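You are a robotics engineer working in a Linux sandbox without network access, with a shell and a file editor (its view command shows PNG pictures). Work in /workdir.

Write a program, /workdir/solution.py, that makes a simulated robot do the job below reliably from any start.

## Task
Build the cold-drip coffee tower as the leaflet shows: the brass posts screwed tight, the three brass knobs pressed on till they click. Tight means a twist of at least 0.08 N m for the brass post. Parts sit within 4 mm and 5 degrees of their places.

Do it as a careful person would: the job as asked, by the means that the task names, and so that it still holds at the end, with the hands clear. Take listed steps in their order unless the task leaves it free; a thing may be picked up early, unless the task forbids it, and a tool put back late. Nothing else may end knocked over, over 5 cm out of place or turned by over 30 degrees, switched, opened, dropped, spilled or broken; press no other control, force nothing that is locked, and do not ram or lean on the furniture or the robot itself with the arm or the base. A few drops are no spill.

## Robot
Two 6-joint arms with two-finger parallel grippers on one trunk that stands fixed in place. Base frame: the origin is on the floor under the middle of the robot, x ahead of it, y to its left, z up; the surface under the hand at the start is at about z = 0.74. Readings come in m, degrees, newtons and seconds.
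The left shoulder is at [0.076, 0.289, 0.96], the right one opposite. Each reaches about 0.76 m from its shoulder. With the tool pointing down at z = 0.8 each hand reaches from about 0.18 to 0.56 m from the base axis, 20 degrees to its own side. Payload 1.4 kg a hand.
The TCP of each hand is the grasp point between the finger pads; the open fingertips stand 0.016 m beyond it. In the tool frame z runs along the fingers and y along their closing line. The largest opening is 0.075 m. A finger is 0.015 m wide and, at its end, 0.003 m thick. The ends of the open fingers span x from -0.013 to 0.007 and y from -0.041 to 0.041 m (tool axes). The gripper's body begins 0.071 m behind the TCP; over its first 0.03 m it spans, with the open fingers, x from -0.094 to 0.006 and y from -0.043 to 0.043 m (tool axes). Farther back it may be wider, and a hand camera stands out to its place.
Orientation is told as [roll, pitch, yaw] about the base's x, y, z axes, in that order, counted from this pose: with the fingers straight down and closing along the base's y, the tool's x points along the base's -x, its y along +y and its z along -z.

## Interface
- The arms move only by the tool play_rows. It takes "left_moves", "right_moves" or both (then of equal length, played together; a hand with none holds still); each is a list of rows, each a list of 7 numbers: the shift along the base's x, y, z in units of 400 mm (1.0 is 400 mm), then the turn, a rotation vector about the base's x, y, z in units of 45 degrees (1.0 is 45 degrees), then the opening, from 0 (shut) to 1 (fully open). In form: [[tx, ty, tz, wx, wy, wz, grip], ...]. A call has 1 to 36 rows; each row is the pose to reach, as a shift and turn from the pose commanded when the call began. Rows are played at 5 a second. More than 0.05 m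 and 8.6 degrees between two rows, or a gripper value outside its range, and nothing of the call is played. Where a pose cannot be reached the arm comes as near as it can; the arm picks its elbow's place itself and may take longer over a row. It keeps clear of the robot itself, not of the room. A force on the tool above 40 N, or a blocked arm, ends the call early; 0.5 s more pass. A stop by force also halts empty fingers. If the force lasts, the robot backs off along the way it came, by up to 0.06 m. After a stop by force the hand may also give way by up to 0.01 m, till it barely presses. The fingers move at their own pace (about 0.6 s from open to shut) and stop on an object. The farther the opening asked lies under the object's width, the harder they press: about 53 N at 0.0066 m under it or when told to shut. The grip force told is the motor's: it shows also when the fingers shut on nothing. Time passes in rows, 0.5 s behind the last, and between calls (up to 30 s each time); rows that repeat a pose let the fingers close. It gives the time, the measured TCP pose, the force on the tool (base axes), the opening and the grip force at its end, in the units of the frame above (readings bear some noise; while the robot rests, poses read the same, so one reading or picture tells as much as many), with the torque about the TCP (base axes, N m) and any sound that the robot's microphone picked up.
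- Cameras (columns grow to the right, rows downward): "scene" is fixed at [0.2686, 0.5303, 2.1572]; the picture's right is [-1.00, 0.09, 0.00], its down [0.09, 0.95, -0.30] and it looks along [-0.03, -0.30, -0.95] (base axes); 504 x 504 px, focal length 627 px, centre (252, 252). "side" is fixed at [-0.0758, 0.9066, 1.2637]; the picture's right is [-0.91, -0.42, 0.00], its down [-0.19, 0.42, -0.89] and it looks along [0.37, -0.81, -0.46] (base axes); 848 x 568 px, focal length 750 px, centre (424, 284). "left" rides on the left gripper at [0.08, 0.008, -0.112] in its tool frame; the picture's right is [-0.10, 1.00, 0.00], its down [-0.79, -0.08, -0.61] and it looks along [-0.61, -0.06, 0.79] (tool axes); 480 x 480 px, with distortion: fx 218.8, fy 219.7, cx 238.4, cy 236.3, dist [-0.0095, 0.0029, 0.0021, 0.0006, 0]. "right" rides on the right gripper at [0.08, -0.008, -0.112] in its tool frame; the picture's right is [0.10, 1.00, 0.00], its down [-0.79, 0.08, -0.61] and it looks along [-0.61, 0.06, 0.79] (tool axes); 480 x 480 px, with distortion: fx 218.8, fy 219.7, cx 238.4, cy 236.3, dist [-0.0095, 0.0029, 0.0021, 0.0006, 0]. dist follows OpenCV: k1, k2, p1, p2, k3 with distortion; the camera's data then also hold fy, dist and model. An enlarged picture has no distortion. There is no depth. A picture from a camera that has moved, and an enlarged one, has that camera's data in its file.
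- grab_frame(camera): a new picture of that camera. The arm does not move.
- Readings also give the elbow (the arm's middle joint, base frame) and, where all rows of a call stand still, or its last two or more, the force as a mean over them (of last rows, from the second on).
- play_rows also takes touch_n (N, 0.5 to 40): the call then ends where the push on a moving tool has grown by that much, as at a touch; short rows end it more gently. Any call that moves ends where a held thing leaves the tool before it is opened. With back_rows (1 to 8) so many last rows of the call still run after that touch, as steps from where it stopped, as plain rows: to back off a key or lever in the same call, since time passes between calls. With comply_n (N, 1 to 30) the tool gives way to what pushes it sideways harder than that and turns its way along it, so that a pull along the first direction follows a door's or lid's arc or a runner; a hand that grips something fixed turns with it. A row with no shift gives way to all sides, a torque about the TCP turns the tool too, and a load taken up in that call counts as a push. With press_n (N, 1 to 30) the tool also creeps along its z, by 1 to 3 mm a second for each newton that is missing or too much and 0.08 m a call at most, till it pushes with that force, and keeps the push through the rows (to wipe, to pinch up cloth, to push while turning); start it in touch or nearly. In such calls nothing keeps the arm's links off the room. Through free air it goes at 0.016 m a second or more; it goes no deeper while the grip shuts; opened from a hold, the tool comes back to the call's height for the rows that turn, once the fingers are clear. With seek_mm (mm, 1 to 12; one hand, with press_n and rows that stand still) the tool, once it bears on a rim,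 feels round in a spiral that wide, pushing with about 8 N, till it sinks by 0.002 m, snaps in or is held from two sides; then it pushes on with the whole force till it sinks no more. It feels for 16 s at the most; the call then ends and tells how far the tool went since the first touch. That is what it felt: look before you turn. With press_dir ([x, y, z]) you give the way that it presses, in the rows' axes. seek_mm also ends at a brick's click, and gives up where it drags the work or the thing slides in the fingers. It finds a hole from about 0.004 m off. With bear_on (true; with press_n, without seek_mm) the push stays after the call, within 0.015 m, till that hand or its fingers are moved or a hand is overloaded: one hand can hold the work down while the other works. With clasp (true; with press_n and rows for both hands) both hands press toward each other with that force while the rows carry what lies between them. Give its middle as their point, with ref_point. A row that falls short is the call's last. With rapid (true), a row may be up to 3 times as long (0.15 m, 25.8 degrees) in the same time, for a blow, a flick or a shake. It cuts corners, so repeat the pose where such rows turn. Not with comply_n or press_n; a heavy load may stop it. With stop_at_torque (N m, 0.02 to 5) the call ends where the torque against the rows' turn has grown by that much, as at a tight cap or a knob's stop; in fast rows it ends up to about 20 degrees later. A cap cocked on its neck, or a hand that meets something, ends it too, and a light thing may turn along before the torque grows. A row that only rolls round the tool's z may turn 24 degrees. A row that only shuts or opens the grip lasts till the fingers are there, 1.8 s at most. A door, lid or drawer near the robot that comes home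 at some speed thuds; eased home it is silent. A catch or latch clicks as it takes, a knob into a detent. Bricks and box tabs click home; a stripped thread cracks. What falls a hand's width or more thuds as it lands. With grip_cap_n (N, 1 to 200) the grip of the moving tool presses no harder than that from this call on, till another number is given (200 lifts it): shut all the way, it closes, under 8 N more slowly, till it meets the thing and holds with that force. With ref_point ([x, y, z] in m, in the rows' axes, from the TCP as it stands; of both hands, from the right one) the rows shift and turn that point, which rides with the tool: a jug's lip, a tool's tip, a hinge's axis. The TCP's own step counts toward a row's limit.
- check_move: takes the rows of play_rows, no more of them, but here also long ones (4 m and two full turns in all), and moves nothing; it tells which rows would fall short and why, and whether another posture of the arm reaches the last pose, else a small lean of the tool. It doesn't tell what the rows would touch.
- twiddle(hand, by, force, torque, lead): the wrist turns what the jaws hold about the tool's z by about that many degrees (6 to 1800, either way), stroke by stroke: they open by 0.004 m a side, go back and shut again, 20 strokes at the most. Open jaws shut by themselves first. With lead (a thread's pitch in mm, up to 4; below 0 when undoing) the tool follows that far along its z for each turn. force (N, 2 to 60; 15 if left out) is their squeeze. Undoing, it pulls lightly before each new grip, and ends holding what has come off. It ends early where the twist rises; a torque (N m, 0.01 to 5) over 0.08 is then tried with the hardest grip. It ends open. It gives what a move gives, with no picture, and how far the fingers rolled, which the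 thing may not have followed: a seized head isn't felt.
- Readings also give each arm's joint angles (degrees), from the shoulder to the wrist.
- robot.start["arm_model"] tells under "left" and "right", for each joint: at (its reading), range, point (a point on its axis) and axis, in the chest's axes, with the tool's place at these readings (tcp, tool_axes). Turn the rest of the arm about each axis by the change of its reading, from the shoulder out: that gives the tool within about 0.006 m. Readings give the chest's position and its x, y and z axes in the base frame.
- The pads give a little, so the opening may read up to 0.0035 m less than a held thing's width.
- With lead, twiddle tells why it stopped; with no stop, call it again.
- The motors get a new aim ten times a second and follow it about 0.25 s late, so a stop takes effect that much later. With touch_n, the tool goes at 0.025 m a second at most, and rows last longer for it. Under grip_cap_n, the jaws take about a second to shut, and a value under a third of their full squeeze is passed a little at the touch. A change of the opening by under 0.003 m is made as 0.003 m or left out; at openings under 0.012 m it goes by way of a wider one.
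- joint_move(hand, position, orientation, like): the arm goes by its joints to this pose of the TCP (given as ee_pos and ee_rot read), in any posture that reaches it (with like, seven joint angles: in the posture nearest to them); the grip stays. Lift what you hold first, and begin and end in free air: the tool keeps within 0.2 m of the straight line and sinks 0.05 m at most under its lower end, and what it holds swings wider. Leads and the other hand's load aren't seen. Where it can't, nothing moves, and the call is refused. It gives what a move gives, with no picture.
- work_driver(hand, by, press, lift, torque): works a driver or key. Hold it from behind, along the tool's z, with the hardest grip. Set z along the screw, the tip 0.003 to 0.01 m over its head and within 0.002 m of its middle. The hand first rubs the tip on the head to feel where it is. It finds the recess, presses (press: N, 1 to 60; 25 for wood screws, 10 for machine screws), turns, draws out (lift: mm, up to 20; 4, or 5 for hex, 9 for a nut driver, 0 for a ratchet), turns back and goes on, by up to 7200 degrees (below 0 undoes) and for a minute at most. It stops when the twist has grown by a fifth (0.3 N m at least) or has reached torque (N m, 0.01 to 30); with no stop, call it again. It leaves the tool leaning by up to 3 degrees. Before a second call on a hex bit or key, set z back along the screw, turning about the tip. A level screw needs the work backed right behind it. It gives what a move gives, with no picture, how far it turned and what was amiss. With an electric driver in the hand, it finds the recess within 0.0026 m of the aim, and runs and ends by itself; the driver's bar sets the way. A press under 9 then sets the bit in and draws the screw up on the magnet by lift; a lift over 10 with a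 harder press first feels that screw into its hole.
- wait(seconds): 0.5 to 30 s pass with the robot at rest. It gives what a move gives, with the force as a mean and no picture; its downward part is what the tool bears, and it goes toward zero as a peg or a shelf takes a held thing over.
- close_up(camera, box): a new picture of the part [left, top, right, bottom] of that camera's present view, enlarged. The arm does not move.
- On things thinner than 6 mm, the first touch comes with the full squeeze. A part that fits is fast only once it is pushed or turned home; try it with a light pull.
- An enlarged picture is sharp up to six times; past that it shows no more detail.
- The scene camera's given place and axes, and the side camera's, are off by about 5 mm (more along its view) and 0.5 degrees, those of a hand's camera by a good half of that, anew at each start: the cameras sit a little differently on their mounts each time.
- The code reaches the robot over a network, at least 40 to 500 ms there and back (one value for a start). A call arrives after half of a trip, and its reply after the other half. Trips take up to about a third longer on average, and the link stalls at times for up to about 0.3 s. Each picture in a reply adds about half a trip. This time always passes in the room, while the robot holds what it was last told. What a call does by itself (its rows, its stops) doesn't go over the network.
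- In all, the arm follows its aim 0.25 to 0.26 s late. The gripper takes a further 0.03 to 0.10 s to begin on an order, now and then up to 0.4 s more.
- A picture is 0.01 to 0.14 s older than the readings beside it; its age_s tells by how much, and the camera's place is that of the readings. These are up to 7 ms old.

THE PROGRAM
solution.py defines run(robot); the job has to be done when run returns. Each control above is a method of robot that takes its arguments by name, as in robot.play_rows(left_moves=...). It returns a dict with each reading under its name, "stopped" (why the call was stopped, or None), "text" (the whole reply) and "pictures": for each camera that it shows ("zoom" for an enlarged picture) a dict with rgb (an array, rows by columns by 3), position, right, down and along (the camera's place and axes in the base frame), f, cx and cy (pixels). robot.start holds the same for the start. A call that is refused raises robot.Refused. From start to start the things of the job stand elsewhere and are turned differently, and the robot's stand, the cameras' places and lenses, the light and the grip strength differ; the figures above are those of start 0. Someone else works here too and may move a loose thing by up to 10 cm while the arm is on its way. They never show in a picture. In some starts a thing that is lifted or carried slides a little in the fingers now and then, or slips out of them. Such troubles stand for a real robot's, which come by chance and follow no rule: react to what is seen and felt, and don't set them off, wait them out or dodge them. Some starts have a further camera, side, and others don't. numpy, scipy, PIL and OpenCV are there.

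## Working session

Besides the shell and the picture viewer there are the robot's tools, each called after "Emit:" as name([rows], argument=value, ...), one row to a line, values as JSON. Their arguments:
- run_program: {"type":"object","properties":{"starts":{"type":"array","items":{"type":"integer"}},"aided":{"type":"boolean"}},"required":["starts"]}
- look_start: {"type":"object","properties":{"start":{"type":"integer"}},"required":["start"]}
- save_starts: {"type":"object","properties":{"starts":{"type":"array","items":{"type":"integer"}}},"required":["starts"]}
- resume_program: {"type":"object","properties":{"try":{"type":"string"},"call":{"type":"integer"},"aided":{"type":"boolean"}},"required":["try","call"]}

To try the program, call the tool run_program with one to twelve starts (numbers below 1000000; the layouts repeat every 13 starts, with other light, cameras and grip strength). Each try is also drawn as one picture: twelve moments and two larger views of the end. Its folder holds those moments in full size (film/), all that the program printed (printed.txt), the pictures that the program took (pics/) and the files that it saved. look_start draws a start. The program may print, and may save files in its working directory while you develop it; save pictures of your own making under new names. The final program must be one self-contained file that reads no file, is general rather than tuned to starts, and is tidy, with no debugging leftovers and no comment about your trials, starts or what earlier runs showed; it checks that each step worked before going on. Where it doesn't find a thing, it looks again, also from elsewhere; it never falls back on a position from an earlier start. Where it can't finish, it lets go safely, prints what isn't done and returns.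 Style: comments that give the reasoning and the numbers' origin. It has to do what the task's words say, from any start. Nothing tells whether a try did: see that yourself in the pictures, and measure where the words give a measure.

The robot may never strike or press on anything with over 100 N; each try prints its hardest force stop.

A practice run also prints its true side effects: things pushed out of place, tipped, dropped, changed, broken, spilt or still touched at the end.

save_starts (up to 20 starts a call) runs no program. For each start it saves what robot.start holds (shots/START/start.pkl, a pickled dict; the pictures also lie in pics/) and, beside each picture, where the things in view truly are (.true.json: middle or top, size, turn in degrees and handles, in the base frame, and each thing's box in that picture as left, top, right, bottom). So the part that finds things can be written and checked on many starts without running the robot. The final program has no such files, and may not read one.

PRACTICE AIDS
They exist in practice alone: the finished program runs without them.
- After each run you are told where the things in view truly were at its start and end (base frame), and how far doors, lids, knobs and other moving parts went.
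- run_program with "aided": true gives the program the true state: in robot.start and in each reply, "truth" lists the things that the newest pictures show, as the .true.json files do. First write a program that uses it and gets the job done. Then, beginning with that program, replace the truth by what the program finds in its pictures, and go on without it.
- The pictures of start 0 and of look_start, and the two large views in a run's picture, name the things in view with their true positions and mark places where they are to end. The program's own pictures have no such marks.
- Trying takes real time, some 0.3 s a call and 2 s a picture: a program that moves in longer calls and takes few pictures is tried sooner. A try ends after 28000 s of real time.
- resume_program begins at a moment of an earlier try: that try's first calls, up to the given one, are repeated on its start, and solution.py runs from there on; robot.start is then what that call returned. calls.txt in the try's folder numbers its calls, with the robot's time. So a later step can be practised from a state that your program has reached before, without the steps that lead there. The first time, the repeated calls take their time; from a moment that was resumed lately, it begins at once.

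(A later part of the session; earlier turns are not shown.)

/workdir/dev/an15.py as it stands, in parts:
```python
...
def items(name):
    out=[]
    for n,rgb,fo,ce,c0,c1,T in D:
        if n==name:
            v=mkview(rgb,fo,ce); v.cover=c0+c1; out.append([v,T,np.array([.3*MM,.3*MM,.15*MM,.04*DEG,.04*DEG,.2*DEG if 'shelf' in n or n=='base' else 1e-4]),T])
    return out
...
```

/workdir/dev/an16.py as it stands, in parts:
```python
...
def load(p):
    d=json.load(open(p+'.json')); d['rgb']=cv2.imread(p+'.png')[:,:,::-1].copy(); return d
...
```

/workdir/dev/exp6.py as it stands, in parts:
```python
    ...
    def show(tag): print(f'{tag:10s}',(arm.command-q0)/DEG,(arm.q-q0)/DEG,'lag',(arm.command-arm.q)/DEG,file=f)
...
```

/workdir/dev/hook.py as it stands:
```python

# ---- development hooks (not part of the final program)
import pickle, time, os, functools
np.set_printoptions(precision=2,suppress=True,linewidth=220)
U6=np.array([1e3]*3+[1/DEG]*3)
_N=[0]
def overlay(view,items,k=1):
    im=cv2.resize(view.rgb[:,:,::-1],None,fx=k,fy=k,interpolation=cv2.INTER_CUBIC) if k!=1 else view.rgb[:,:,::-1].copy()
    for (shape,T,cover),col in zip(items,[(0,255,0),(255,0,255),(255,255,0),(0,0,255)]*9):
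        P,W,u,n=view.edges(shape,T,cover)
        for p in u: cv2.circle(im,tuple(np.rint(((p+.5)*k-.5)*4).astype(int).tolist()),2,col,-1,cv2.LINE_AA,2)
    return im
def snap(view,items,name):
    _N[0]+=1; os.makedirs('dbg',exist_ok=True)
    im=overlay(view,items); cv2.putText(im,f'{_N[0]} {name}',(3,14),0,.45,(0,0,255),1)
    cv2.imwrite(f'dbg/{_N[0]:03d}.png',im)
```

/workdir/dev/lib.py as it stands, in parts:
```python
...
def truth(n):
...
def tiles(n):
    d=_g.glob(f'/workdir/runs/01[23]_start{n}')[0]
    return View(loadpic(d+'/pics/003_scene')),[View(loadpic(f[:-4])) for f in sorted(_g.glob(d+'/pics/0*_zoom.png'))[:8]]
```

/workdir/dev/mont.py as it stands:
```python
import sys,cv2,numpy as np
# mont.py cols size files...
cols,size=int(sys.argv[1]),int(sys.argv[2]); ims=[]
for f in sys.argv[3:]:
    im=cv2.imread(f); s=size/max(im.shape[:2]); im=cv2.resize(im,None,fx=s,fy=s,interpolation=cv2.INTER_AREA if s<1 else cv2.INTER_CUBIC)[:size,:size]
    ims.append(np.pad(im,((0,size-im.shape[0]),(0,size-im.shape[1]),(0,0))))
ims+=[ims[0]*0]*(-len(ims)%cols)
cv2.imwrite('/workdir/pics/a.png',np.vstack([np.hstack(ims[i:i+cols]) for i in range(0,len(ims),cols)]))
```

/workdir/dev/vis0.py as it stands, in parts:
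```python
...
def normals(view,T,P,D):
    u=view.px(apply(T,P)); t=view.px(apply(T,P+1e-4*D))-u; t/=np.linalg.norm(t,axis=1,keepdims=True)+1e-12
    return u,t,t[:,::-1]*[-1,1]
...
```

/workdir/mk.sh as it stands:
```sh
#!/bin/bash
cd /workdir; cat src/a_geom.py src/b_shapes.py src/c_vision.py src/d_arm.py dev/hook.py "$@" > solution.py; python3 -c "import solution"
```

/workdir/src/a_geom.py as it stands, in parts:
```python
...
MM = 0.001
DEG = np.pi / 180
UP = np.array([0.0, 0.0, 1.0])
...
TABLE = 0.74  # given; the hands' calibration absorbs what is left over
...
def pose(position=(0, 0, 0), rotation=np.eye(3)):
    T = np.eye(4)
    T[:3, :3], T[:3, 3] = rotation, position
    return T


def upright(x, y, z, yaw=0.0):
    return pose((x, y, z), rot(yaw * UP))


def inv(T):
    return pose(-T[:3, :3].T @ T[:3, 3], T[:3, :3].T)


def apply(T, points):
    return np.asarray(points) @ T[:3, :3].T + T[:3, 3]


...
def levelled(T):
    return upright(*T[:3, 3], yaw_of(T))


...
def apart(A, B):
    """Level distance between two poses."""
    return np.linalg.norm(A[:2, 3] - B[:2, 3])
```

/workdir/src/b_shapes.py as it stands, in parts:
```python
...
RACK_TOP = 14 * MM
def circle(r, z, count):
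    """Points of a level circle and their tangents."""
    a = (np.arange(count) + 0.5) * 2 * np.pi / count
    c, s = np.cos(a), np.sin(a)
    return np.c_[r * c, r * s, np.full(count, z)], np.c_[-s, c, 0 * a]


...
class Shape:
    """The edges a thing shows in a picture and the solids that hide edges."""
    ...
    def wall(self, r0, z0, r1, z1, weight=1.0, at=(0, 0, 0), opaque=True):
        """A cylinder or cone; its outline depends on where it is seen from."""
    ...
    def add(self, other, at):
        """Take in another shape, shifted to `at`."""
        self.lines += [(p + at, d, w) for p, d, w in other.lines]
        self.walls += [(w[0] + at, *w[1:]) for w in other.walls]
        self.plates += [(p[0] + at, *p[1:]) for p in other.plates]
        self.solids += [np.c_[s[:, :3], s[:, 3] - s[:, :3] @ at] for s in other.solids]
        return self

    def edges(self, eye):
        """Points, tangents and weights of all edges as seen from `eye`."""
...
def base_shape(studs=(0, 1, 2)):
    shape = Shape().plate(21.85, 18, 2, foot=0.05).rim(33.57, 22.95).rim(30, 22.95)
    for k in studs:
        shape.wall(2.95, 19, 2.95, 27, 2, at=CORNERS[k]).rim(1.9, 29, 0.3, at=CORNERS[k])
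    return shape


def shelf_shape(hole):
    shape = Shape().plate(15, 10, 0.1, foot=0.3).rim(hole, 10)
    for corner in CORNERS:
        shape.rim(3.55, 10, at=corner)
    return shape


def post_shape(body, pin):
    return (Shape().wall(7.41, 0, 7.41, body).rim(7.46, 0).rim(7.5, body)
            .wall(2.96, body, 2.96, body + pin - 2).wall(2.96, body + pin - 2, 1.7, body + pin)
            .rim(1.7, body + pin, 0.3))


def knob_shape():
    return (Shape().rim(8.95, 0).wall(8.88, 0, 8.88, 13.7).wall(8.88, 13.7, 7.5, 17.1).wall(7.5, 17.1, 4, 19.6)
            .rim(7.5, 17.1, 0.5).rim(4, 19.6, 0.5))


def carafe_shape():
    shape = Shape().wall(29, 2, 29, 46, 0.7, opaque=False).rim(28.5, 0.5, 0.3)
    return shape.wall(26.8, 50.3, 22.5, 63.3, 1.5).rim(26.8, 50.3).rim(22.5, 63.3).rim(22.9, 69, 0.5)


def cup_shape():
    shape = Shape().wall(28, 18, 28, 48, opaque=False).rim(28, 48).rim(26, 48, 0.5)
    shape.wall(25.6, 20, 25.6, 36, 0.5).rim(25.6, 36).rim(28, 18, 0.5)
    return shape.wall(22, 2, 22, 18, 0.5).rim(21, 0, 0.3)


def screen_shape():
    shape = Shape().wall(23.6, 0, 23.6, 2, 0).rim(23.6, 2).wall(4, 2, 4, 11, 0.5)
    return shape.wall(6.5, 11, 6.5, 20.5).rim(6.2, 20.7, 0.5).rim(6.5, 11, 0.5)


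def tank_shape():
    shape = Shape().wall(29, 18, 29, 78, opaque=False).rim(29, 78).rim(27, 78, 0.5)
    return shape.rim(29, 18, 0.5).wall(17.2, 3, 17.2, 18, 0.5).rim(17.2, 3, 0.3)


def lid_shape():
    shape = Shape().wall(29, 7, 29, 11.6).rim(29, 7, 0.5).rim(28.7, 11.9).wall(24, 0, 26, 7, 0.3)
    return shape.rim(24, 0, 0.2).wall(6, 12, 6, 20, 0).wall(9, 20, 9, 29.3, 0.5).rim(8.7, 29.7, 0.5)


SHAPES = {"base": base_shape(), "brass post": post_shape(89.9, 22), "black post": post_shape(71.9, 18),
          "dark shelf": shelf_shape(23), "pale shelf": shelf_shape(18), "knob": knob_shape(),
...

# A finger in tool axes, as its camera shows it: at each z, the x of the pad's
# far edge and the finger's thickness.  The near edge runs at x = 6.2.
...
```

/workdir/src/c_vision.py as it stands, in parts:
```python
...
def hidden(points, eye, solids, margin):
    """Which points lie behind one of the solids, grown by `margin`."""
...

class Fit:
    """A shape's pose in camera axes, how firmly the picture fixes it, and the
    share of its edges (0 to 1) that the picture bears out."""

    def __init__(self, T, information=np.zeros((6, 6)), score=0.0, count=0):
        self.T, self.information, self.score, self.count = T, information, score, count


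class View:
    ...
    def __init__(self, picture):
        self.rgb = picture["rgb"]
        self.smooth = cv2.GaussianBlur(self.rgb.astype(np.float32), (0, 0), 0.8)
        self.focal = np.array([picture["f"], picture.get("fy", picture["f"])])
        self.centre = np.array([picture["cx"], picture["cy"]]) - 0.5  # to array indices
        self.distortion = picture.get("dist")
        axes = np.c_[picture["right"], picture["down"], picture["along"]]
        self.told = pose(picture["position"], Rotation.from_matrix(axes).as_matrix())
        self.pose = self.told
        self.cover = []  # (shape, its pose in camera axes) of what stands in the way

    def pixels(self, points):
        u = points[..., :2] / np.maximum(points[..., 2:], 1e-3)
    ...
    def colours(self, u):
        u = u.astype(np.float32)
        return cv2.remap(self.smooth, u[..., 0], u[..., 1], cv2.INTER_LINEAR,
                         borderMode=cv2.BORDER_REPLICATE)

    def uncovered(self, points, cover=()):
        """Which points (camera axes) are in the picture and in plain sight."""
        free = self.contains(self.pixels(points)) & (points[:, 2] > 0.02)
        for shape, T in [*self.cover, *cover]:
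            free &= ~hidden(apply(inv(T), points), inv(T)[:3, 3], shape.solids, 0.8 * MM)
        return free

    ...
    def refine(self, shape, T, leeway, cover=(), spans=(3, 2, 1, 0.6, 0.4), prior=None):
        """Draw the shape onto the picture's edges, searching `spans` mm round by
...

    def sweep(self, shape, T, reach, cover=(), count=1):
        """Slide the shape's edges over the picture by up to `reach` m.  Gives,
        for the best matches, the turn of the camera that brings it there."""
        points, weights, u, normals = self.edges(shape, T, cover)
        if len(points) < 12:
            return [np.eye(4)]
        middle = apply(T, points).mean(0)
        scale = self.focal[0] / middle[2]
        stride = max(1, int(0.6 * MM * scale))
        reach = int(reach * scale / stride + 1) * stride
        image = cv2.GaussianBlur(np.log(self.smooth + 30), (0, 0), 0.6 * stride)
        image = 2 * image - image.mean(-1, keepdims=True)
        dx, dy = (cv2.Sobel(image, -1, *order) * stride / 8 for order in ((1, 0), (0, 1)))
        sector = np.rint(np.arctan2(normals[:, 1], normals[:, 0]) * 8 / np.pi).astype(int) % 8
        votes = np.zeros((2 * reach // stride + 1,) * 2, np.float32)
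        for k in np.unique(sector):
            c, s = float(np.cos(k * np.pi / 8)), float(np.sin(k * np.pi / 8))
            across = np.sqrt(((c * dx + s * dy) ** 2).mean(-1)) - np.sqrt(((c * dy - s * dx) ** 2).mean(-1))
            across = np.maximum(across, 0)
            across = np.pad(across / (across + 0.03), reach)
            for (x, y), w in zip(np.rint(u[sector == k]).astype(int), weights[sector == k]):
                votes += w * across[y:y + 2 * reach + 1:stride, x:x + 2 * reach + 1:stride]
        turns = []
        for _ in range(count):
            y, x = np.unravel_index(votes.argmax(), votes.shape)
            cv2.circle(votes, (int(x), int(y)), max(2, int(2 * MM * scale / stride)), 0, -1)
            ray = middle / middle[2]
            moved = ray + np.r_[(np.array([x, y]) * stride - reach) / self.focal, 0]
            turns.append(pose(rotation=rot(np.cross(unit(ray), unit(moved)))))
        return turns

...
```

```bash
cd /workdir; python3 - <<'E'
s=open('src/b_shapes.py').read()
a=s.index('SHAPES = {'); b=s.index('# A finger in tool axes')
s=s[:a]+'''class Kind:
    """A kind of part: its shape, the cylinder round it, and the colour that
    level rings (r, z) on it show."""

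    def __init__(self, name, shape, radius, height, colour, rings, count=1):
        self.name, self.shape, self.count, self.colour = name, shape, count, colour
        self.radius, self.height = radius * MM, height * MM
        self.probes = np.vstack([circle(r * MM, z * MM, 16 // len(rings))[0] for r, z in rings])
        self.floor = TABLE + RACK_TOP * ("post" in name)  # what it stands on at the start
        self.plate = bool(shape.plates)
        self.bulk = shape if self.plate else Shape().wall(radius, 0, radius, height, 0)


# Colours as logarithms against the table's: brightness, red over green and
# green over blue; each with its spread under different lights.
DARK_WOOD, PALE_WOOD = ((-0.6, 0.08, -0.02), (0.3, 0.09, 0.18)), ((0.13, -0.04, 0), (0.2, 0.06, 0.1))
BRASS, BLACK = ((-0.45, 0.15, 1.3), (0.5, 0.15, 0.55)), ((-1.5, 0, 0.1), (0.55, 0.2, 0.35))
COFFEE, LEATHER = ((-1.03, 0.11, 0), (0.25, 0.1, 0.18)), ((-0.35, 0.05, 0.14), (0.22, 0.12, 0.2))
STEEL, BLUE = ((0.1, -0.22, -0.3), (0.45, 0.08, 0.12)), ((-0.49, -0.46, -0.36), (0.35, 0.18, 0.22))
BARE = (0, 0, 0), (0.4, 0.07, 0.12)

# The plainest to tell come first; what they cover is not searched again.
KIT = {kind.name: kind for kind in (
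    Kind("base", base_shape(), 82, 29, DARK_WOOD, [(40, 18), (20, 18)]),
    Kind("dark shelf", shelf_shape(23), 75, 10, DARK_WOOD, [(36, 10)]),
    Kind("pale shelf", shelf_shape(18), 75, 10, PALE_WOOD, [(32, 10)]),
    Kind("tank", tank_shape(), 29, 78, BLUE, [(18, 35), (18, 60)]),
    Kind("cup", cup_shape(), 28, 48, COFFEE, [(13, 36)]),
    Kind("lid", lid_shape(), 29, 30, DARK_WOOD, [(19, 12)]),
    Kind("screen", screen_shape(), 24, 21, STEEL, [(16, 2)]),
    Kind("brass post", post_shape(89.9, 22), 7.5, 112, BRASS, [(3, z) for z in (15, 38, 60, 82)], 3),
    Kind("black post", post_shape(71.9, 18), 7.5, 90, BLACK, [(3, z) for z in (12, 30, 48, 65)], 3),
    Kind("carafe", carafe_shape(), 29, 69, LEATHER, [(24.5, 56)]),
    Kind("knob", knob_shape(), 9, 20, BRASS, [(4, 7), (4, 13)], 3))}

'''+s[b:]
open('src/b_shapes.py','w').write(s)
s=open('src/c_vision.py').read()
a=s.index('        image = cv2.GaussianBlur(np.log'); b=s.index('        turns = []')
s=s[:a]+'''        sector = sectors(normals)
        votes = np.zeros((2 * reach // stride + 1,) * 2, np.float32)
        for k, strength in enumerate(self.strengths(stride)):
            strength = np.pad(strength, reach)
            for (x, y), w in zip(np.rint(u[sector == k]).astype(int), weights[sector == k]):
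                votes += w * strength[y:y + 2 * reach + 1:stride, x:x + 2 * reach + 1:stride]
'''+s[b:]
s=s.replace('''    def sweep(self''','''    def strengths(self, stride):
        """Per sector of direction, how much of an edge (0 to 1) each pixel is."""
        if stride not in self.known_strengths:
            image = cv2.GaussianBlur(np.log(self.smooth + 30), (0, 0), 0.6 * stride)
            image = 2 * image - image.mean(-1, keepdims=True)
            dx, dy = (cv2.Sobel(image, -1, *order) * stride / 8 for order in ((1, 0), (0, 1)))
            angles = np.arange(8, dtype=np.float32)[:, None, None] * np.float32(np.pi / 8)
            xx, xy, yy = ((a * b).mean(-1) for a, b in ((dx, dx), (dx, dy), (dy, dy)))
            size = np.sqrt(abs(xx * np.cos(angles) ** 2 + xy * np.sin(2 * angles) + yy * np.sin(angles) ** 2))
            across = np.maximum(size - np.roll(size, 4, axis=0), 0)
            self.known_strengths[stride] = across / (across + 0.03)
        return self.known_strengths[stride]

    def sweep(self''')
s=s.replace('''that stands in the way
''','''XX''').replace('''of what stands in the way
''','''of what stands in the way
        self.known_strengths = {}
''')
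s=s.replace('''class Fit:''','''def sectors(normals):
    return np.rint(np.arctan2(normals[:, 1], normals[:, 0]) * 8 / np.pi).astype(int) % 8


class Fit:''')
open('src/c_vision.py','w').write(s)
E
cat > src/c_vsurvey.py <<'E'


# -------------------------------------------------------------------- search

PATCH, STEP = 0.16, 2 * MM  # the table is searched patch by patch, in such steps
PATCHES = np.array([(x, y, TABLE) for x in 0.22 + PATCH * np.arange(4) for y in PATCH * np.arange(-3.5, 4)])


def tints(rgb, reference=(0, 0, 0)):
    """Brightness, red over green and green over blue, as logarithms."""
    r, g, b = np.moveaxis(np.log(rgb + 10), -1, 0)
    return np.stack([g, r - g, g - b], -1) - np.float32(reference)


def likeness(tint, colour):
    middle, spread = np.float32(colour)
    return np.exp(-0.5 * (((tint - middle) / spread) ** 2).sum(-1))


def table_tint(views):
    """The usual tint of wood in the middle of the table."""
    grid = np.mgrid[0.25:0.55:0.01, -0.35:0.35:0.01, TABLE:1].reshape(3, -1).T
    samples = []
    for view in views:
        points = apply(inv(view.pose), grid)
        samples.append(tints(view.colours(view.pixels(points)[None])[0])[view.uncovered(points)])
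    samples = np.vstack(samples)
    wood = samples[(samples[:, 1] > 0.05) & (samples[:, 2] > 0.08)]
    return np.median(wood, axis=0) if len(wood) else np.zeros(3)


def surroundings(kind):
    return circle(kind.radius + 15 * MM, 0, 16)[0]


def leeway_of(kind, reach, height=2 * MM, lean=0.25 * DEG, turn=3 * DEG):
    """How far a standing part may be from where it is expected."""
    return np.array([reach, reach, height, lean, lean, turn if kind.plate else 1e-4])


def hints(view, kind, T, match, bare):
    """Likely places (vote, pose) of a kind in the patch round T.  Each edge and
    colour probe maps the patch into the picture by a homography."""
    count = int(PATCH / STEP) + 5
    world = inv(view.pose)
    lens = np.r_[np.c_[np.diag(view.focal), view.centre], [UP]]
    corner = T[:3, 3] - STEP * (count // 2) * np.array([1, 1, 0])

    def seen(image, point):
        H = lens @ np.c_[STEP * world[:3, :2], apply(world, corner + point)]
        return cv2.warpPerspective(image, H, (count, count), flags=cv2.INTER_LINEAR | cv2.WARP_INVERSE_MAP)

    shape, eye = kind.shape, view.pose[:3, 3] - T[:3, 3]
    points, tangents, weights = shape.edges(eye)
    # Of a plate only the round middle counts here: its turn is not known yet.
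    keep = ~hidden(points, eye, shape.solids, -0.3 * MM) & (np.hypot(*points.T[:2]) < 36 * MM)
    keep = np.flatnonzero(keep)[::1 + keep.sum() // 70]
    u, ahead = (view.pixels(apply(world @ T, (points + step * tangents)[keep])) for step in (0, 1e-4))
    strengths = view.strengths(max(2, round(1.5 * MM * view.focal[0] / np.linalg.norm(eye))))
    edge = sum(w * seen(strengths[k], p) for p, w, k in
               zip(points[keep], weights[keep], sectors((ahead - u)[:, ::-1] * (-1, 1)))) / weights[keep].sum()
    colour, around = (np.mean([seen(image, p) for p in probes], axis=0)
                      for image, probes in ((match, kind.probes), (bare, surroundings(kind))))
    votes = (edge * colour * np.minimum(around / 0.3, 1)).astype(np.float32)
    rows, columns = np.nonzero((votes == cv2.dilate(votes, np.ones((13, 13)))) & (votes > 0.03))
    return [(votes[r, c], pose(corner + STEP * np.array([c, r, 0]))) for r, c in zip(rows, columns)]


def examine(view, kind, T, table):
    """Fit a kind at a hint: (merit, true pose)."""
    turns = np.arange(0, 120, 6) * DEG if kind.plate else [0]
    leeway = leeway_of(kind, 4 * MM, turn=5 * DEG)
    starts = [inv(view.pose) @ T @ upright(0, 0, 0, turn) for turn in turns]
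    rough = max((view.refine(kind.shape, S, leeway, spans=(3,)) for S in starts), key=lambda fit: fit.score)
    fit = view.refine(kind.shape, rough.T, leeway)
    colour, around = (likeness(tints(view.colours(view.pixels(apply(fit.T, probes))[None])[0], table), wanted).mean()
                      for probes, wanted in ((kind.probes, kind.colour), (surroundings(kind), BARE)))
    found = levelled(view.pose @ fit.T)
    found[2, 3] = T[2, 3]
    return fit.score * min(colour / 0.4, 1) * min(around / 0.3, 1), found


def detect(views, wanted, taken=(), patches=PATCHES):
    """Find the wanted kinds (kind, how many) in enlarged pictures, clear of the
    parts `taken` (kind, pose).  Gives (kind, pose, merit) for each one found."""
    table, found, taken = table_tint(views), [], list(taken)
    tinted = [tints(view.smooth, table) for view in views]
    bare = [likeness(tint, BARE) for tint in tinted]

    def vacant(view, kind, T):
        cover = [(other.bulk, inv(view.pose) @ at) for other, at in taken]
        return (view.uncovered(apply(inv(view.pose) @ T, kind.probes), cover).mean() > 0.4 and
                all(apart(T, at) > 0.7 * (kind.radius + other.radius) + 0.012 for other, at in taken))

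    for kind, count in wanted:
        places = []
        for view, tint, wood in zip(views, tinted, bare):
            match = likeness(tint, kind.colour)
            for x, y, _ in patches[view.uncovered(apply(inv(view.pose), patches))]:
                places += [(*hint, view) for hint in hints(view, kind, upright(x, y, kind.floor), match, wood)]
        places = [(T, view) for _, T, view in sorted(places, key=lambda place: -place[0])[:60] if vacant(view, kind, T)]
        trials = [(*examine(view, kind, T, table), view) for T, view in places[:3 + 3 * count]]
        for merit, T, view in sorted(trials, key=lambda trial: -trial[0]):
            if count and merit > 0.36 and vacant(view, kind, T):
                found.append((kind, T, merit))
                taken.append((kind, T))
                count -= 1
    return found
E
cat >> dev/hook.py <<'E'

SHAPES={k:v.shape for k,v in KIT.items()}
E
cat > dev/an18.py <<'E'
exec(open('/workdir/dev/lib.py').read())
import sys
for n in map(int,sys.argv[1:]):
    full,ts=tiles(n); th=truth(n); t0=time.time()
    f=detect(ts,[(k,k.count+1) for k in KIT.values()]); dt=time.time()-t0
    sh=[T[:2,3] for k,T,m in f if k.name=='base'][0]-dict(th)['base'][:2,3]
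    good=[];extra=[];used=set()
    for k,T,m in f:
        d,i=min((np.linalg.norm(T[:2,3]-sh-S[:2,3]),i) for i,(name,S) in enumerate(th) if name==k.name)
        if d<.02: good.append((round(m,2),k.name,round(d*1e3))); used.add(i)
        else: extra.append((k.name,round(m,2),T[:2,3].round(2).tolist()))
    print(n,'%.0fs'%dt,'shift',sh*1e3,'maxerr',max(g[2] for g in good),'low',[(float(a),b) for a,b,c in sorted(good)[:3]],'MISSED',[th[i][0] for i in range(len(th)) if i not in used],'extra',[(a,float(b),c) for a,b,c in extra])
E
python3 dev/an18.py 26 27 28 29 30 31 32 & python3 dev/an18.py 33 34 35 36 37 38 > /tmp/o2; wait; cat /tmp/o2
```

```text
26 11s shift [ 13.14 -12.41] maxerr 5 low [(0.45, 'cup'), (0.52, 'carafe'), (0.57, 'brass post')] MISSED [] extra [('knob', 0.69, [0.36, -0.4])]
27 10s shift [-5.36 -3.24] maxerr 5 low [(0.43, 'carafe'), (0.5, 'cup'), (0.53, 'tank')] MISSED [] extra [('knob', 0.67, [0.6, -0.17])]
28 9s shift [-2.56  8.49] maxerr 2 low [(0.48, 'carafe'), (0.6, 'tank'), (0.61, 'cup')] MISSED ['knob'] extra [('brass post', 0.43, [0.59, -0.06]), ('black post', 0.37, [0.23, -0.07]), ('knob', 0.68, [0.29, -0.23])]
29 7s shift [-7.12  6.94] maxerr 2 low [(0.54, 'carafe'), (0.59, 'cup'), (0.61, 'tank')] MISSED [] extra [('knob', 0.64, [0.37, -0.06])]
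30 11s shift [ 3.14 -6.13] maxerr 4 low [(0.4, 'carafe'), (0.43, 'knob'), (0.45, 'cup')] MISSED ['lid'] extra [('cup', 0.38, [0.42, -0.3]), ('screen', 0.38, [0.74, 0.25]), ('carafe', 0.38, [0.71, 0.07]), ('knob', 0.39, [0.46, -0.39])]
31 11s shift [-3.73  2.67] maxerr 4 low [(0.49, 'cup'), (0.56, 'brass post'), (0.56, 'brass post')] MISSED [] extra [('brass post', 0.37, [0.46, 0.13]), ('black post', 0.43, [0.33, -0.4]), ('knob', 0.72, [0.39, -0.22])]
32 10s shift [-11.62  -4.53] maxerr 6 low [(0.53, 'cup'), (0.58, 'carafe'), (0.63, 'tank')] MISSED [] extra [('brass post', 0.48, [0.31, -0.23])]
33 9s shift [6.45 2.63] maxerr 2 low [(0.52, 'carafe'), (0.53, 'cup'), (0.63, 'tank')] MISSED [] extra [('screen', 0.37, [0.67, 0.22]), ('knob', 0.68, [0.28, -0.36])]
34 10s shift [-4.24  5.36] maxerr 5 low [(0.4, 'knob'), (0.44, 'cup'), (0.46, 'carafe')] MISSED [] extra [('knob', 0.6, [0.37, -0.34])]
35 10s shift [0.28 1.07] maxerr 4 low [(0.41, 'carafe'), (0.43, 'knob'), (0.54, 'screen')] MISSED [] extra [('knob', 0.66, [0.68, -0.22])]
36 10s shift [-4.4  -7.31] maxerr 4 low [(0.62, 'tank'), (0.66, 'brass post'), (0.66, 'cup')] MISSED ['carafe'] extra []
37 11s shift [8.83 5.8 ] maxerr 12 low [(0.42, 'brass post'), (0.47, 'cup'), (0.57, 'tank')] MISSED ['lid'] extra [('cup', 0.4, [0.44, -0.24]), ('knob', 0.7, [0.51, 0.01])]
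38 12s shift [10.1  13.13] maxerr 16 low [(0.47, 'cup'), (0.53, 'black post'), (0.58, 'tank')] MISSED ['lid'] extra [('cup', 0.41, [0.39, -0.36]), ('screen', 0.37, [0.67, 0.0]), ('brass post', 0.55, [0.38, 0.08]), ('knob', 0.76, [0.33, -0.17])]
```

```bash
cd /workdir; python3 - <<'E'
s=open('src/c_vsurvey.py').read()
a=s.index('    for kind, count in wanted:')
s=s[:a]+'''    trials = []
    for kind, count in wanted.items():
        places = []
        for view, tint, wood in zip(views, tinted, bare):
            match = likeness(tint, kind.colour)
            for x, y, _ in patches[view.uncovered(apply(inv(view.pose), patches))]:
                places += [(*hint, view) for hint in hints(view, kind, upright(x, y, kind.floor), match, wood)]
        places = [(T, view) for _, T, view in sorted(places, key=lambda place: -place[0])[:60] if vacant(view, kind, T)]
        trials += [(*examine(view, kind, T, table), kind, view) for T, view in places[:6 * count]]
    TRIALS[:]=trials
    for merit, T, kind, view in sorted(trials, key=lambda trial: -trial[0]):
        if merit > 0.33 and sum(other is kind for other, _ in found) < wanted[kind] and vacant(view, kind, T):
            found.append((kind, T))
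            taken.append((kind, T))
    return found
'''
s=s.replace("(kind, how many)","{kind: how many}").replace("(kind, pose, merit)","(kind, pose)")
s=s.replace("min(colour / 0.4, 1)","min(colour / 0.55, 1)")
open('src/c_vsurvey.py','w').write(s)
E
cat > dev/an18.py <<'E'
exec(open('/workdir/dev/lib.py').read())
import sys
TRIALS=[]
for n in map(int,sys.argv[1:]):
    full,ts=tiles(n); th=truth(n); t0=time.time()
    f=detect(ts,{k:k.count for k in KIT.values()}); dt=time.time()-t0
    sh=[T[:2,3] for k,T in f if k.name=='base'][0]-dict(th)['base'][:2,3]
    good=[];extra=[];used=set()
    for k,T in f:
        m=[t[0] for t in TRIALS if t[1] is T][0]
        d,i=min((np.linalg.norm(T[:2,3]-sh-S[:2,3]),i) for i,(name,S) in enumerate(th) if name==k.name)
        if d<.02: good.append((round(m,2),k.name,round(d*1e3))); used.add(i)
        else: extra.append((k.name,round(m,2),T[:2,3].round(2).tolist()))
    riv=sorted([(float(round(t[0],2)),t[2].name,min((apart(t[1],T),k.name) for k,T in f)) for t in TRIALS if all(k is not t[2] or apart(T,t[1])>.01 for k,T in f)],reverse=True)[:3]
    print(n,'%.0fs'%dt,'low',[(float(a),b) for a,b,c in sorted(good)[:3]],'MISSED',[th[i][0] for i in range(len(th)) if i not in used],'extra',[(a,float(b)) for a,b,c in extra],'rivals',[(a,b,round(c[0]*1e3),c[1]) for a,b,c in riv])
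E
python3 dev/an18.py 26 27 28 29 30 31 32 & python3 dev/an18.py 33 34 35 36 37 38 > /tmp/o2; wait; cat /tmp/o2; python3 dev/mont.py 3 500 runs/013_start36/pics/003_scene.png runs/013_start36/pics/00[89]_zoom.png
```

```text
26 10s low [(0.38, 'carafe'), (0.45, 'cup'), (0.57, 'brass post')] MISSED [] extra [('knob', 0.69)] rivals [(0.41, 'knob', 21, 'brass post'), (0.4, 'knob', 22, 'brass post'), (0.38, 'knob', 22, 'brass post')]
27 10s low [(0.45, 'tank'), (0.5, 'cup'), (0.55, 'screen')] MISSED ['carafe', 'knob'] extra [('knob', 0.67)] rivals [(0.52, 'knob', 18, 'brass post'), (0.42, 'knob', 16, 'brass post'), (0.42, 'knob', 16, 'brass post')]
28 8s low [(0.35, 'carafe'), (0.56, 'knob'), (0.6, 'tank')] MISSED [] extra [('knob', 0.68)] rivals [(0.43, 'brass post', 9, 'knob'), (0.4, 'knob', 18, 'black post'), (0.39, 'knob', 17, 'black post')]
29 6s low [(0.39, 'carafe'), (0.46, 'lid'), (0.53, 'tank')] MISSED [] extra [('knob', 0.64)] rivals [(0.36, 'brass post', 13, 'knob'), (0.35, 'knob', 6, 'brass post'), (0.35, 'knob', 5, 'brass post')]
30 10s low [(0.45, 'cup'), (0.53, 'tank'), (0.67, 'knob')] MISSED ['carafe', 'knob'] extra [('knob', 0.39)] rivals [(0.45, 'knob', 41, 'brass post'), (0.43, 'knob', 7, 'brass post'), (0.42, 'knob', 40, 'brass post')]
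31 10s low [(0.45, 'carafe'), (0.49, 'cup'), (0.56, 'brass post')] MISSED [] extra [('knob', 0.72)] rivals [(0.61, 'brass post', 20, 'brass post'), (0.53, 'knob', 165, 'black post'), (0.53, 'knob', 109, 'black post')]
32 9s low [(0.47, 'carafe'), (0.53, 'cup'), (0.55, 'knob')] MISSED [] extra [('knob', 0.65)] rivals [(0.48, 'brass post', 8, 'knob'), (0.47, 'brass post', 8, 'knob'), (0.44, 'brass post', 14, 'brass post')]
33 8s low [(0.38, 'carafe'), (0.53, 'cup'), (0.58, 'knob')] MISSED [] extra [('knob', 0.68)] rivals [(0.51, 'knob', 46, 'brass post'), (0.49, 'knob', 47, 'brass post'), (0.48, 'knob', 49, 'brass post')]
34 10s low [(0.33, 'carafe'), (0.44, 'cup'), (0.53, 'tank')] MISSED ['knob'] extra [('knob', 0.6)] rivals [(0.37, 'brass post', 14, 'brass post'), (0.36, 'knob', 34, 'brass post'), (0.36, 'knob', 31, 'brass post')]
35 10s low [(0.43, 'knob'), (0.54, 'screen'), (0.55, 'black post')] MISSED ['carafe'] extra [('knob', 0.66)] rivals [(0.4, 'knob', 18, 'brass post'), (0.4, 'knob', 16, 'brass post'), (0.39, 'knob', 18, 'brass post')]
36 8s low [(0.54, 'tank'), (0.56, 'black post'), (0.6, 'screen')] MISSED ['carafe'] extra [('knob', 0.35)] rivals [(0.41, 'knob', 25, 'brass post'), (0.4, 'knob', 18, 'brass post'), (0.36, 'knob', 18, 'brass post')]
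37 10s low [(0.42, 'brass post'), (0.47, 'cup'), (0.52, 'carafe')] MISSED [] extra [('knob', 0.7)] rivals [(0.56, 'brass post', 65, 'brass post'), (0.56, 'brass post', 65, 'brass post'), (0.52, 'knob', 146, 'brass post')]
38 10s low [(0.47, 'cup'), (0.53, 'carafe'), (0.58, 'tank')] MISSED ['black post'] extra [('knob', 0.76)] rivals [(0.56, 'knob', 167, 'brass post'), (0.56, 'knob', 166, 'brass post'), (0.54, 'knob', 166, 'brass post')]
```

View /workdir/pics/a.png

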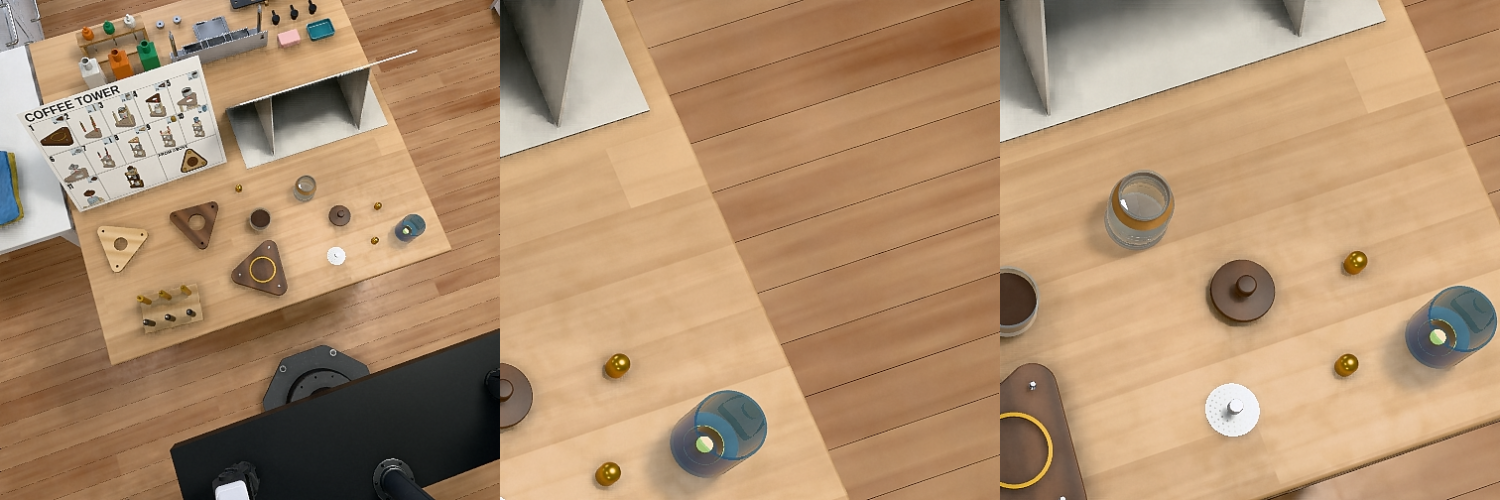

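```bash
cd /workdir; python3 - <<'E'
s=open('src/c_vsurvey.py').read()
a=s.index('def detect(')
s=s[:a]+'''def vacant(view, kind, T, taken):
    """Whether a part at T would be clear of those `taken` (kind, pose), on the table and in the picture."""
    if any(apart(T, at) < 0.7 * (kind.radius + other.radius) + 0.012 for other, at in taken):
        return False
    cover = [(other.bulk, inv(view.pose) @ at) for other, at in taken]
    return view.uncovered(apply(inv(view.pose) @ T, kind.probes), cover).mean() > 0.4


def choose(trials, wanted, taken, least):
    """The best trials that do not contradict each other, as (kind, pose)."""
    found = []
    for merit, T, kind, view in sorted(trials, key=lambda trial: -trial[0]):
        lacking = wanted[kind] - sum(other is kind for other, _ in found)
        if merit > least and lacking and vacant(view, kind, T, taken + found):
            found.append((kind, T))
    return found


def detect(sights, wanted, taken):
    """Try the wanted kinds {kind: how many} in one camera's sights (enlarged
    picture, its patches).  Gives trials: (merit, pose, kind, picture)."""
    table, trials = table_tint([view for view, _ in sights]), []
    places = {kind: [] for kind in wanted}
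    for view, patches in sights:
        tint = tints(view.smooth, table)
        bare = likeness(tint, BARE)
        for kind in wanted:
            match = likeness(tint, kind.colour)
            for x, y, _ in patches:
                places[kind] += [(*hint, view) for hint in hints(view, kind, upright(x, y, kind.floor), match, bare)]
        view.known_strengths.clear()  # they take much memory
    for kind, count in wanted.items():
        sure = taken + choose(trials, wanted, taken, 0.58)
        best = sorted(places[kind], key=lambda place: -place[0])[:80]
        best = [(T, view) for _, T, view in best if vacant(view, kind, T, sure)][:2 + 3 * count]
        trials += [(*examine(view, kind, T, table), kind, view) for T, view in best]
    return trials
'''
s=s.replace('''    return fit.score * min(colour / 0.55, 1) * min(around / 0.3, 1), found''','''    usual = 0.25 if kind.name == "carafe" else 0.55  # half of its collar is seen through glass
    return fit.score * min(colour / usual, 1) * min(around / 0.3, 1), found''')
open('src/c_vsurvey.py','w').write(s)
s=open('dev/an18.py').read()
s=s.replace("f=detect(ts,{k:k.count for k in KIT.values()});","w={k:k.count for k in KIT.values()}; TRIALS=detect([(v,PATCHES[v.uncovered(apply(inv(v.pose),PATCHES))]) for v in ts],w,[]); f=choose(TRIALS,w,[],.33);")
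open('dev/an18.py','w').write(s)
E
python3 dev/an18.py 26 27 28 29 30 31 32 | cut -c1-150 & python3 dev/an18.py 33 34 35 36 37 38 | cut -c1-150 > /tmp/o2; wait; cat /tmp/o2
python3 - <<'E'
import pickle,numpy as np
np.set_printoptions(precision=5,suppress=True)
for n in (0,5):
  st=pickle.load(open(f'/workdir/shots/{n}/start.pkl','rb'))
  for s in ('left','right'): print(st['arm_model'][s])
E
```

```text
26 9s low [(0.42, 'knob'), (0.45, 'cup'), (0.57, 'brass post')] MISSED [] extra [('knob', 0.69)] rivals [(0.35, 'knob', 19, 'brass post'), (0.34, 'kno
27 9s low [(0.45, 'tank'), (0.5, 'cup'), (0.55, 'screen')] MISSED [] extra [('knob', 0.67)] rivals [(0.52, 'knob', 18, 'brass post'), (0.41, 'knob', 1
28 9s low [(0.56, 'knob'), (0.6, 'carafe'), (0.6, 'tank')] MISSED [] extra [('knob', 0.68)] rivals [(0.43, 'brass post', 9, 'knob'), (0.38, 'brass pos
29 6s low [(0.46, 'lid'), (0.53, 'tank'), (0.59, 'black post')] MISSED [] extra [('knob', 0.64)] rivals [(0.36, 'brass post', 13, 'knob'), (0.32, 'bra
30 9s low [(0.4, 'carafe'), (0.43, 'knob'), (0.45, 'cup')] MISSED [] extra [('knob', 0.39)] rivals [(0.41, 'brass post', 17, 'brass post'), (0.39, 'br
31 9s low [(0.49, 'cup'), (0.56, 'brass post'), (0.56, 'brass post')] MISSED [] extra [('knob', 0.72)] rivals [(0.61, 'brass post', 20, 'brass post'),
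32 8s low [(0.53, 'cup'), (0.55, 'knob'), (0.58, 'carafe')] MISSED [] extra [('knob', 0.65)] rivals [(0.48, 'brass post', 8, 'knob'), (0.47, 'brass po
33 8s low [(0.53, 'cup'), (0.58, 'knob'), (0.62, 'carafe')] MISSED [] extra [('knob', 0.68)] rivals [(0.35, 'screen', 147, 'pale shelf'), (0.35, 'cara
34 8s low [(0.39, 'knob'), (0.44, 'cup'), (0.53, 'tank')] MISSED [] extra [('knob', 0.6)] rivals [(0.33, 'carafe', 152, 'dark shelf'), (0.33, 'black p
35 9s low [(0.43, 'knob'), (0.54, 'screen'), (0.55, 'black post')] MISSED ['brass post'] extra [('knob', 0.66)] rivals [(0.4, 'knob', 51, 'brass post'
36 9s low [(0.54, 'tank'), (0.56, 'black post'), (0.58, 'carafe')] MISSED [] extra [('knob', 0.35)] rivals [(0.32, 'black post', 295, 'black post'), (
37 9s low [(0.39, 'brass post'), (0.47, 'cup'), (0.57, 'tank')] MISSED [] extra [('knob', 0.7)] rivals [(0.36, 'cup', 22, 'lid'), (0.32, 'cup', 22, 'l
38 8s low [(0.47, 'cup'), (0.53, 'black post'), (0.58, 'tank')] MISSED [] extra [('knob', 0.76)] rivals [(0.37, 'screen', 119, 'knob'), (0.37, 'screen
{'at': [34.87, 22.08, 0.0, 82.14, 75.32, 90.46, 34.52], 'range': [[-148.0, 173.0], [-88.0, 118.0], [0.0, 0.0], [2.0, 175.0], [-88.0, 88.0], [2.0, 178.0], [-118.0, 118.0]], 'point': [[0.06, 0.3, -0.0409], [0.0764, 0.2885, 0.0], [0.0764, 0.2885, 0.0], [0.1578, 0.2318, 0.2446], [0.3648, 0.0876, 0.2426], [0.3977, 0.0647, 0.1689], [0.3657, 0.0874, 0.1333]], 'axis': [[0.0, 0.0, -1.0], [0.5717, 0.8204, 0.0], [0.0, 0.0, 0.0], [0.5717, 0.8204, 0.0], [0.5717, 0.8204, 0.0], [0.8204, -0.5717, 0.008], [-0.0111, -0.0019, 0.9999]], 'slides': [False, False, False, False, False, False, False], 'tcp': [0.3231, 0.0879, 0.0018], 'tool_axes': [[-0.9999, 0.0061, -0.0111], [0.006, 1.0, 0.002], [0.0111, 0.0019, -0.9999]]}
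{'at': [0.37, 24.0, 0.0, 79.72, 76.19, 90.4, -0.29], 'range': [[-148.0, 173.0], [-88.0, 118.0], [0.0, 0.0], [2.0, 175.0], [-88.0, 88.0], [2.0, 178.0], [-118.0, 118.0]], 'point': [[0.06, -0.3, -0.0409], [0.08, -0.2998, 0.0], [0.08, -0.2998, 0.0], [0.1874, -0.2992, 0.2412], [0.4396, -0.2975, 0.2413], [0.4792, -0.2973, 0.1674], [0.4398, -0.2978, 0.132]], 'axis': [[0.0, 0.0, 1.0], [-0.0064, 1.0, 0.0], [0.0, 0.0, 0.0], [-0.0064, 1.0, 0.0], [-0.0064, 1.0, 0.0], [-1.0, -0.0064, -0.0014], [0.0015, -0.0069, -1.0]], 'slides': [False, False, False, False, False, False, False], 'tcp': [0.396, -0.2992, 0.001], 'tool_axes': [[-0.9999, -0.0115, -0.0014], [-0.0115, 0.9999, -0.0069], [0.0015, -0.0069, -1.0]]}
{'at': [-19.93, 6.54, 0.0, 102.19, 71.0, 90.68, -19.59], 'range': [[-148.0, 173.0], [-88.0, 118.0], [0.0, 0.0], [2.0, 175.0], [-88.0, 88.0], [2.0, 178.0], [-118.0, 118.0]], 'point': [[0.06, 0.3, -0.0409], [0.0788, 0.3068, 0.0], [0.0788, 0.3068, 0.0], [0.1071, 0.317, 0.2623], [0.3433, 0.4027, 0.2405], [0.3808, 0.4163, 0.1667], [0.3436, 0.4033, 0.1312]], 'axis': [[0.0, 0.0, -1.0], [-0.3409, 0.9401, 0.0], [0.0, 0.0, 0.0], [-0.3409, 0.9401, 0.0], [-0.3409, 0.9401, 0.0], [0.9401, 0.3409, 0.0048], [-0.0005, -0.0128, 0.9999]], 'slides': [False, False, False, False, False, False, False], 'tcp': [0.2997, 0.4047, 0.0002], 'tool_axes': [[-1.0, -0.0061, -0.0006], [-0.0061, 0.9999, 0.0127], [0.0005, 0.0128, -0.9999]]}
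{'at': [11.59, 6.84, 0.0, 95.63, 77.22, 89.57, 11.48], 'range': [[-148.0, 173.0], [-88.0, 118.0], [0.0, 0.0], [2.0, 175.0], [-88.0, 88.0], [2.0, 178.0], [-118.0, 118.0]], 'point': [[0.06, -0.3, -0.0409], [0.0796, -0.296, 0.0], [0.0796, -0.296, 0.0], [0.1104, -0.2896, 0.2621], [0.3574, -0.239, 0.2678], [0.3965, -0.231, 0.1941], [0.3579, -0.2386, 0.1585]], 'axis': [[0.0, 0.0, 1.0], [-0.2009, 0.9796, 0.0], [0.0, 0.0, 0.0], [-0.2009, 0.9796, 0.0], [-0.2009, 0.9796, 0.0], [-0.9796, -0.2009, -0.0055], [0.0039, 0.0085, -1.0]], 'slides': [False, False, False, False, False, False, False], 'tcp': [0.3145, -0.2376, 0.0274], 'tool_axes': [[-1.0, -0.0019, -0.0039], [-0.0019, 1.0, 0.0084], [0.0039, 0.0085, -1.0]]}
```

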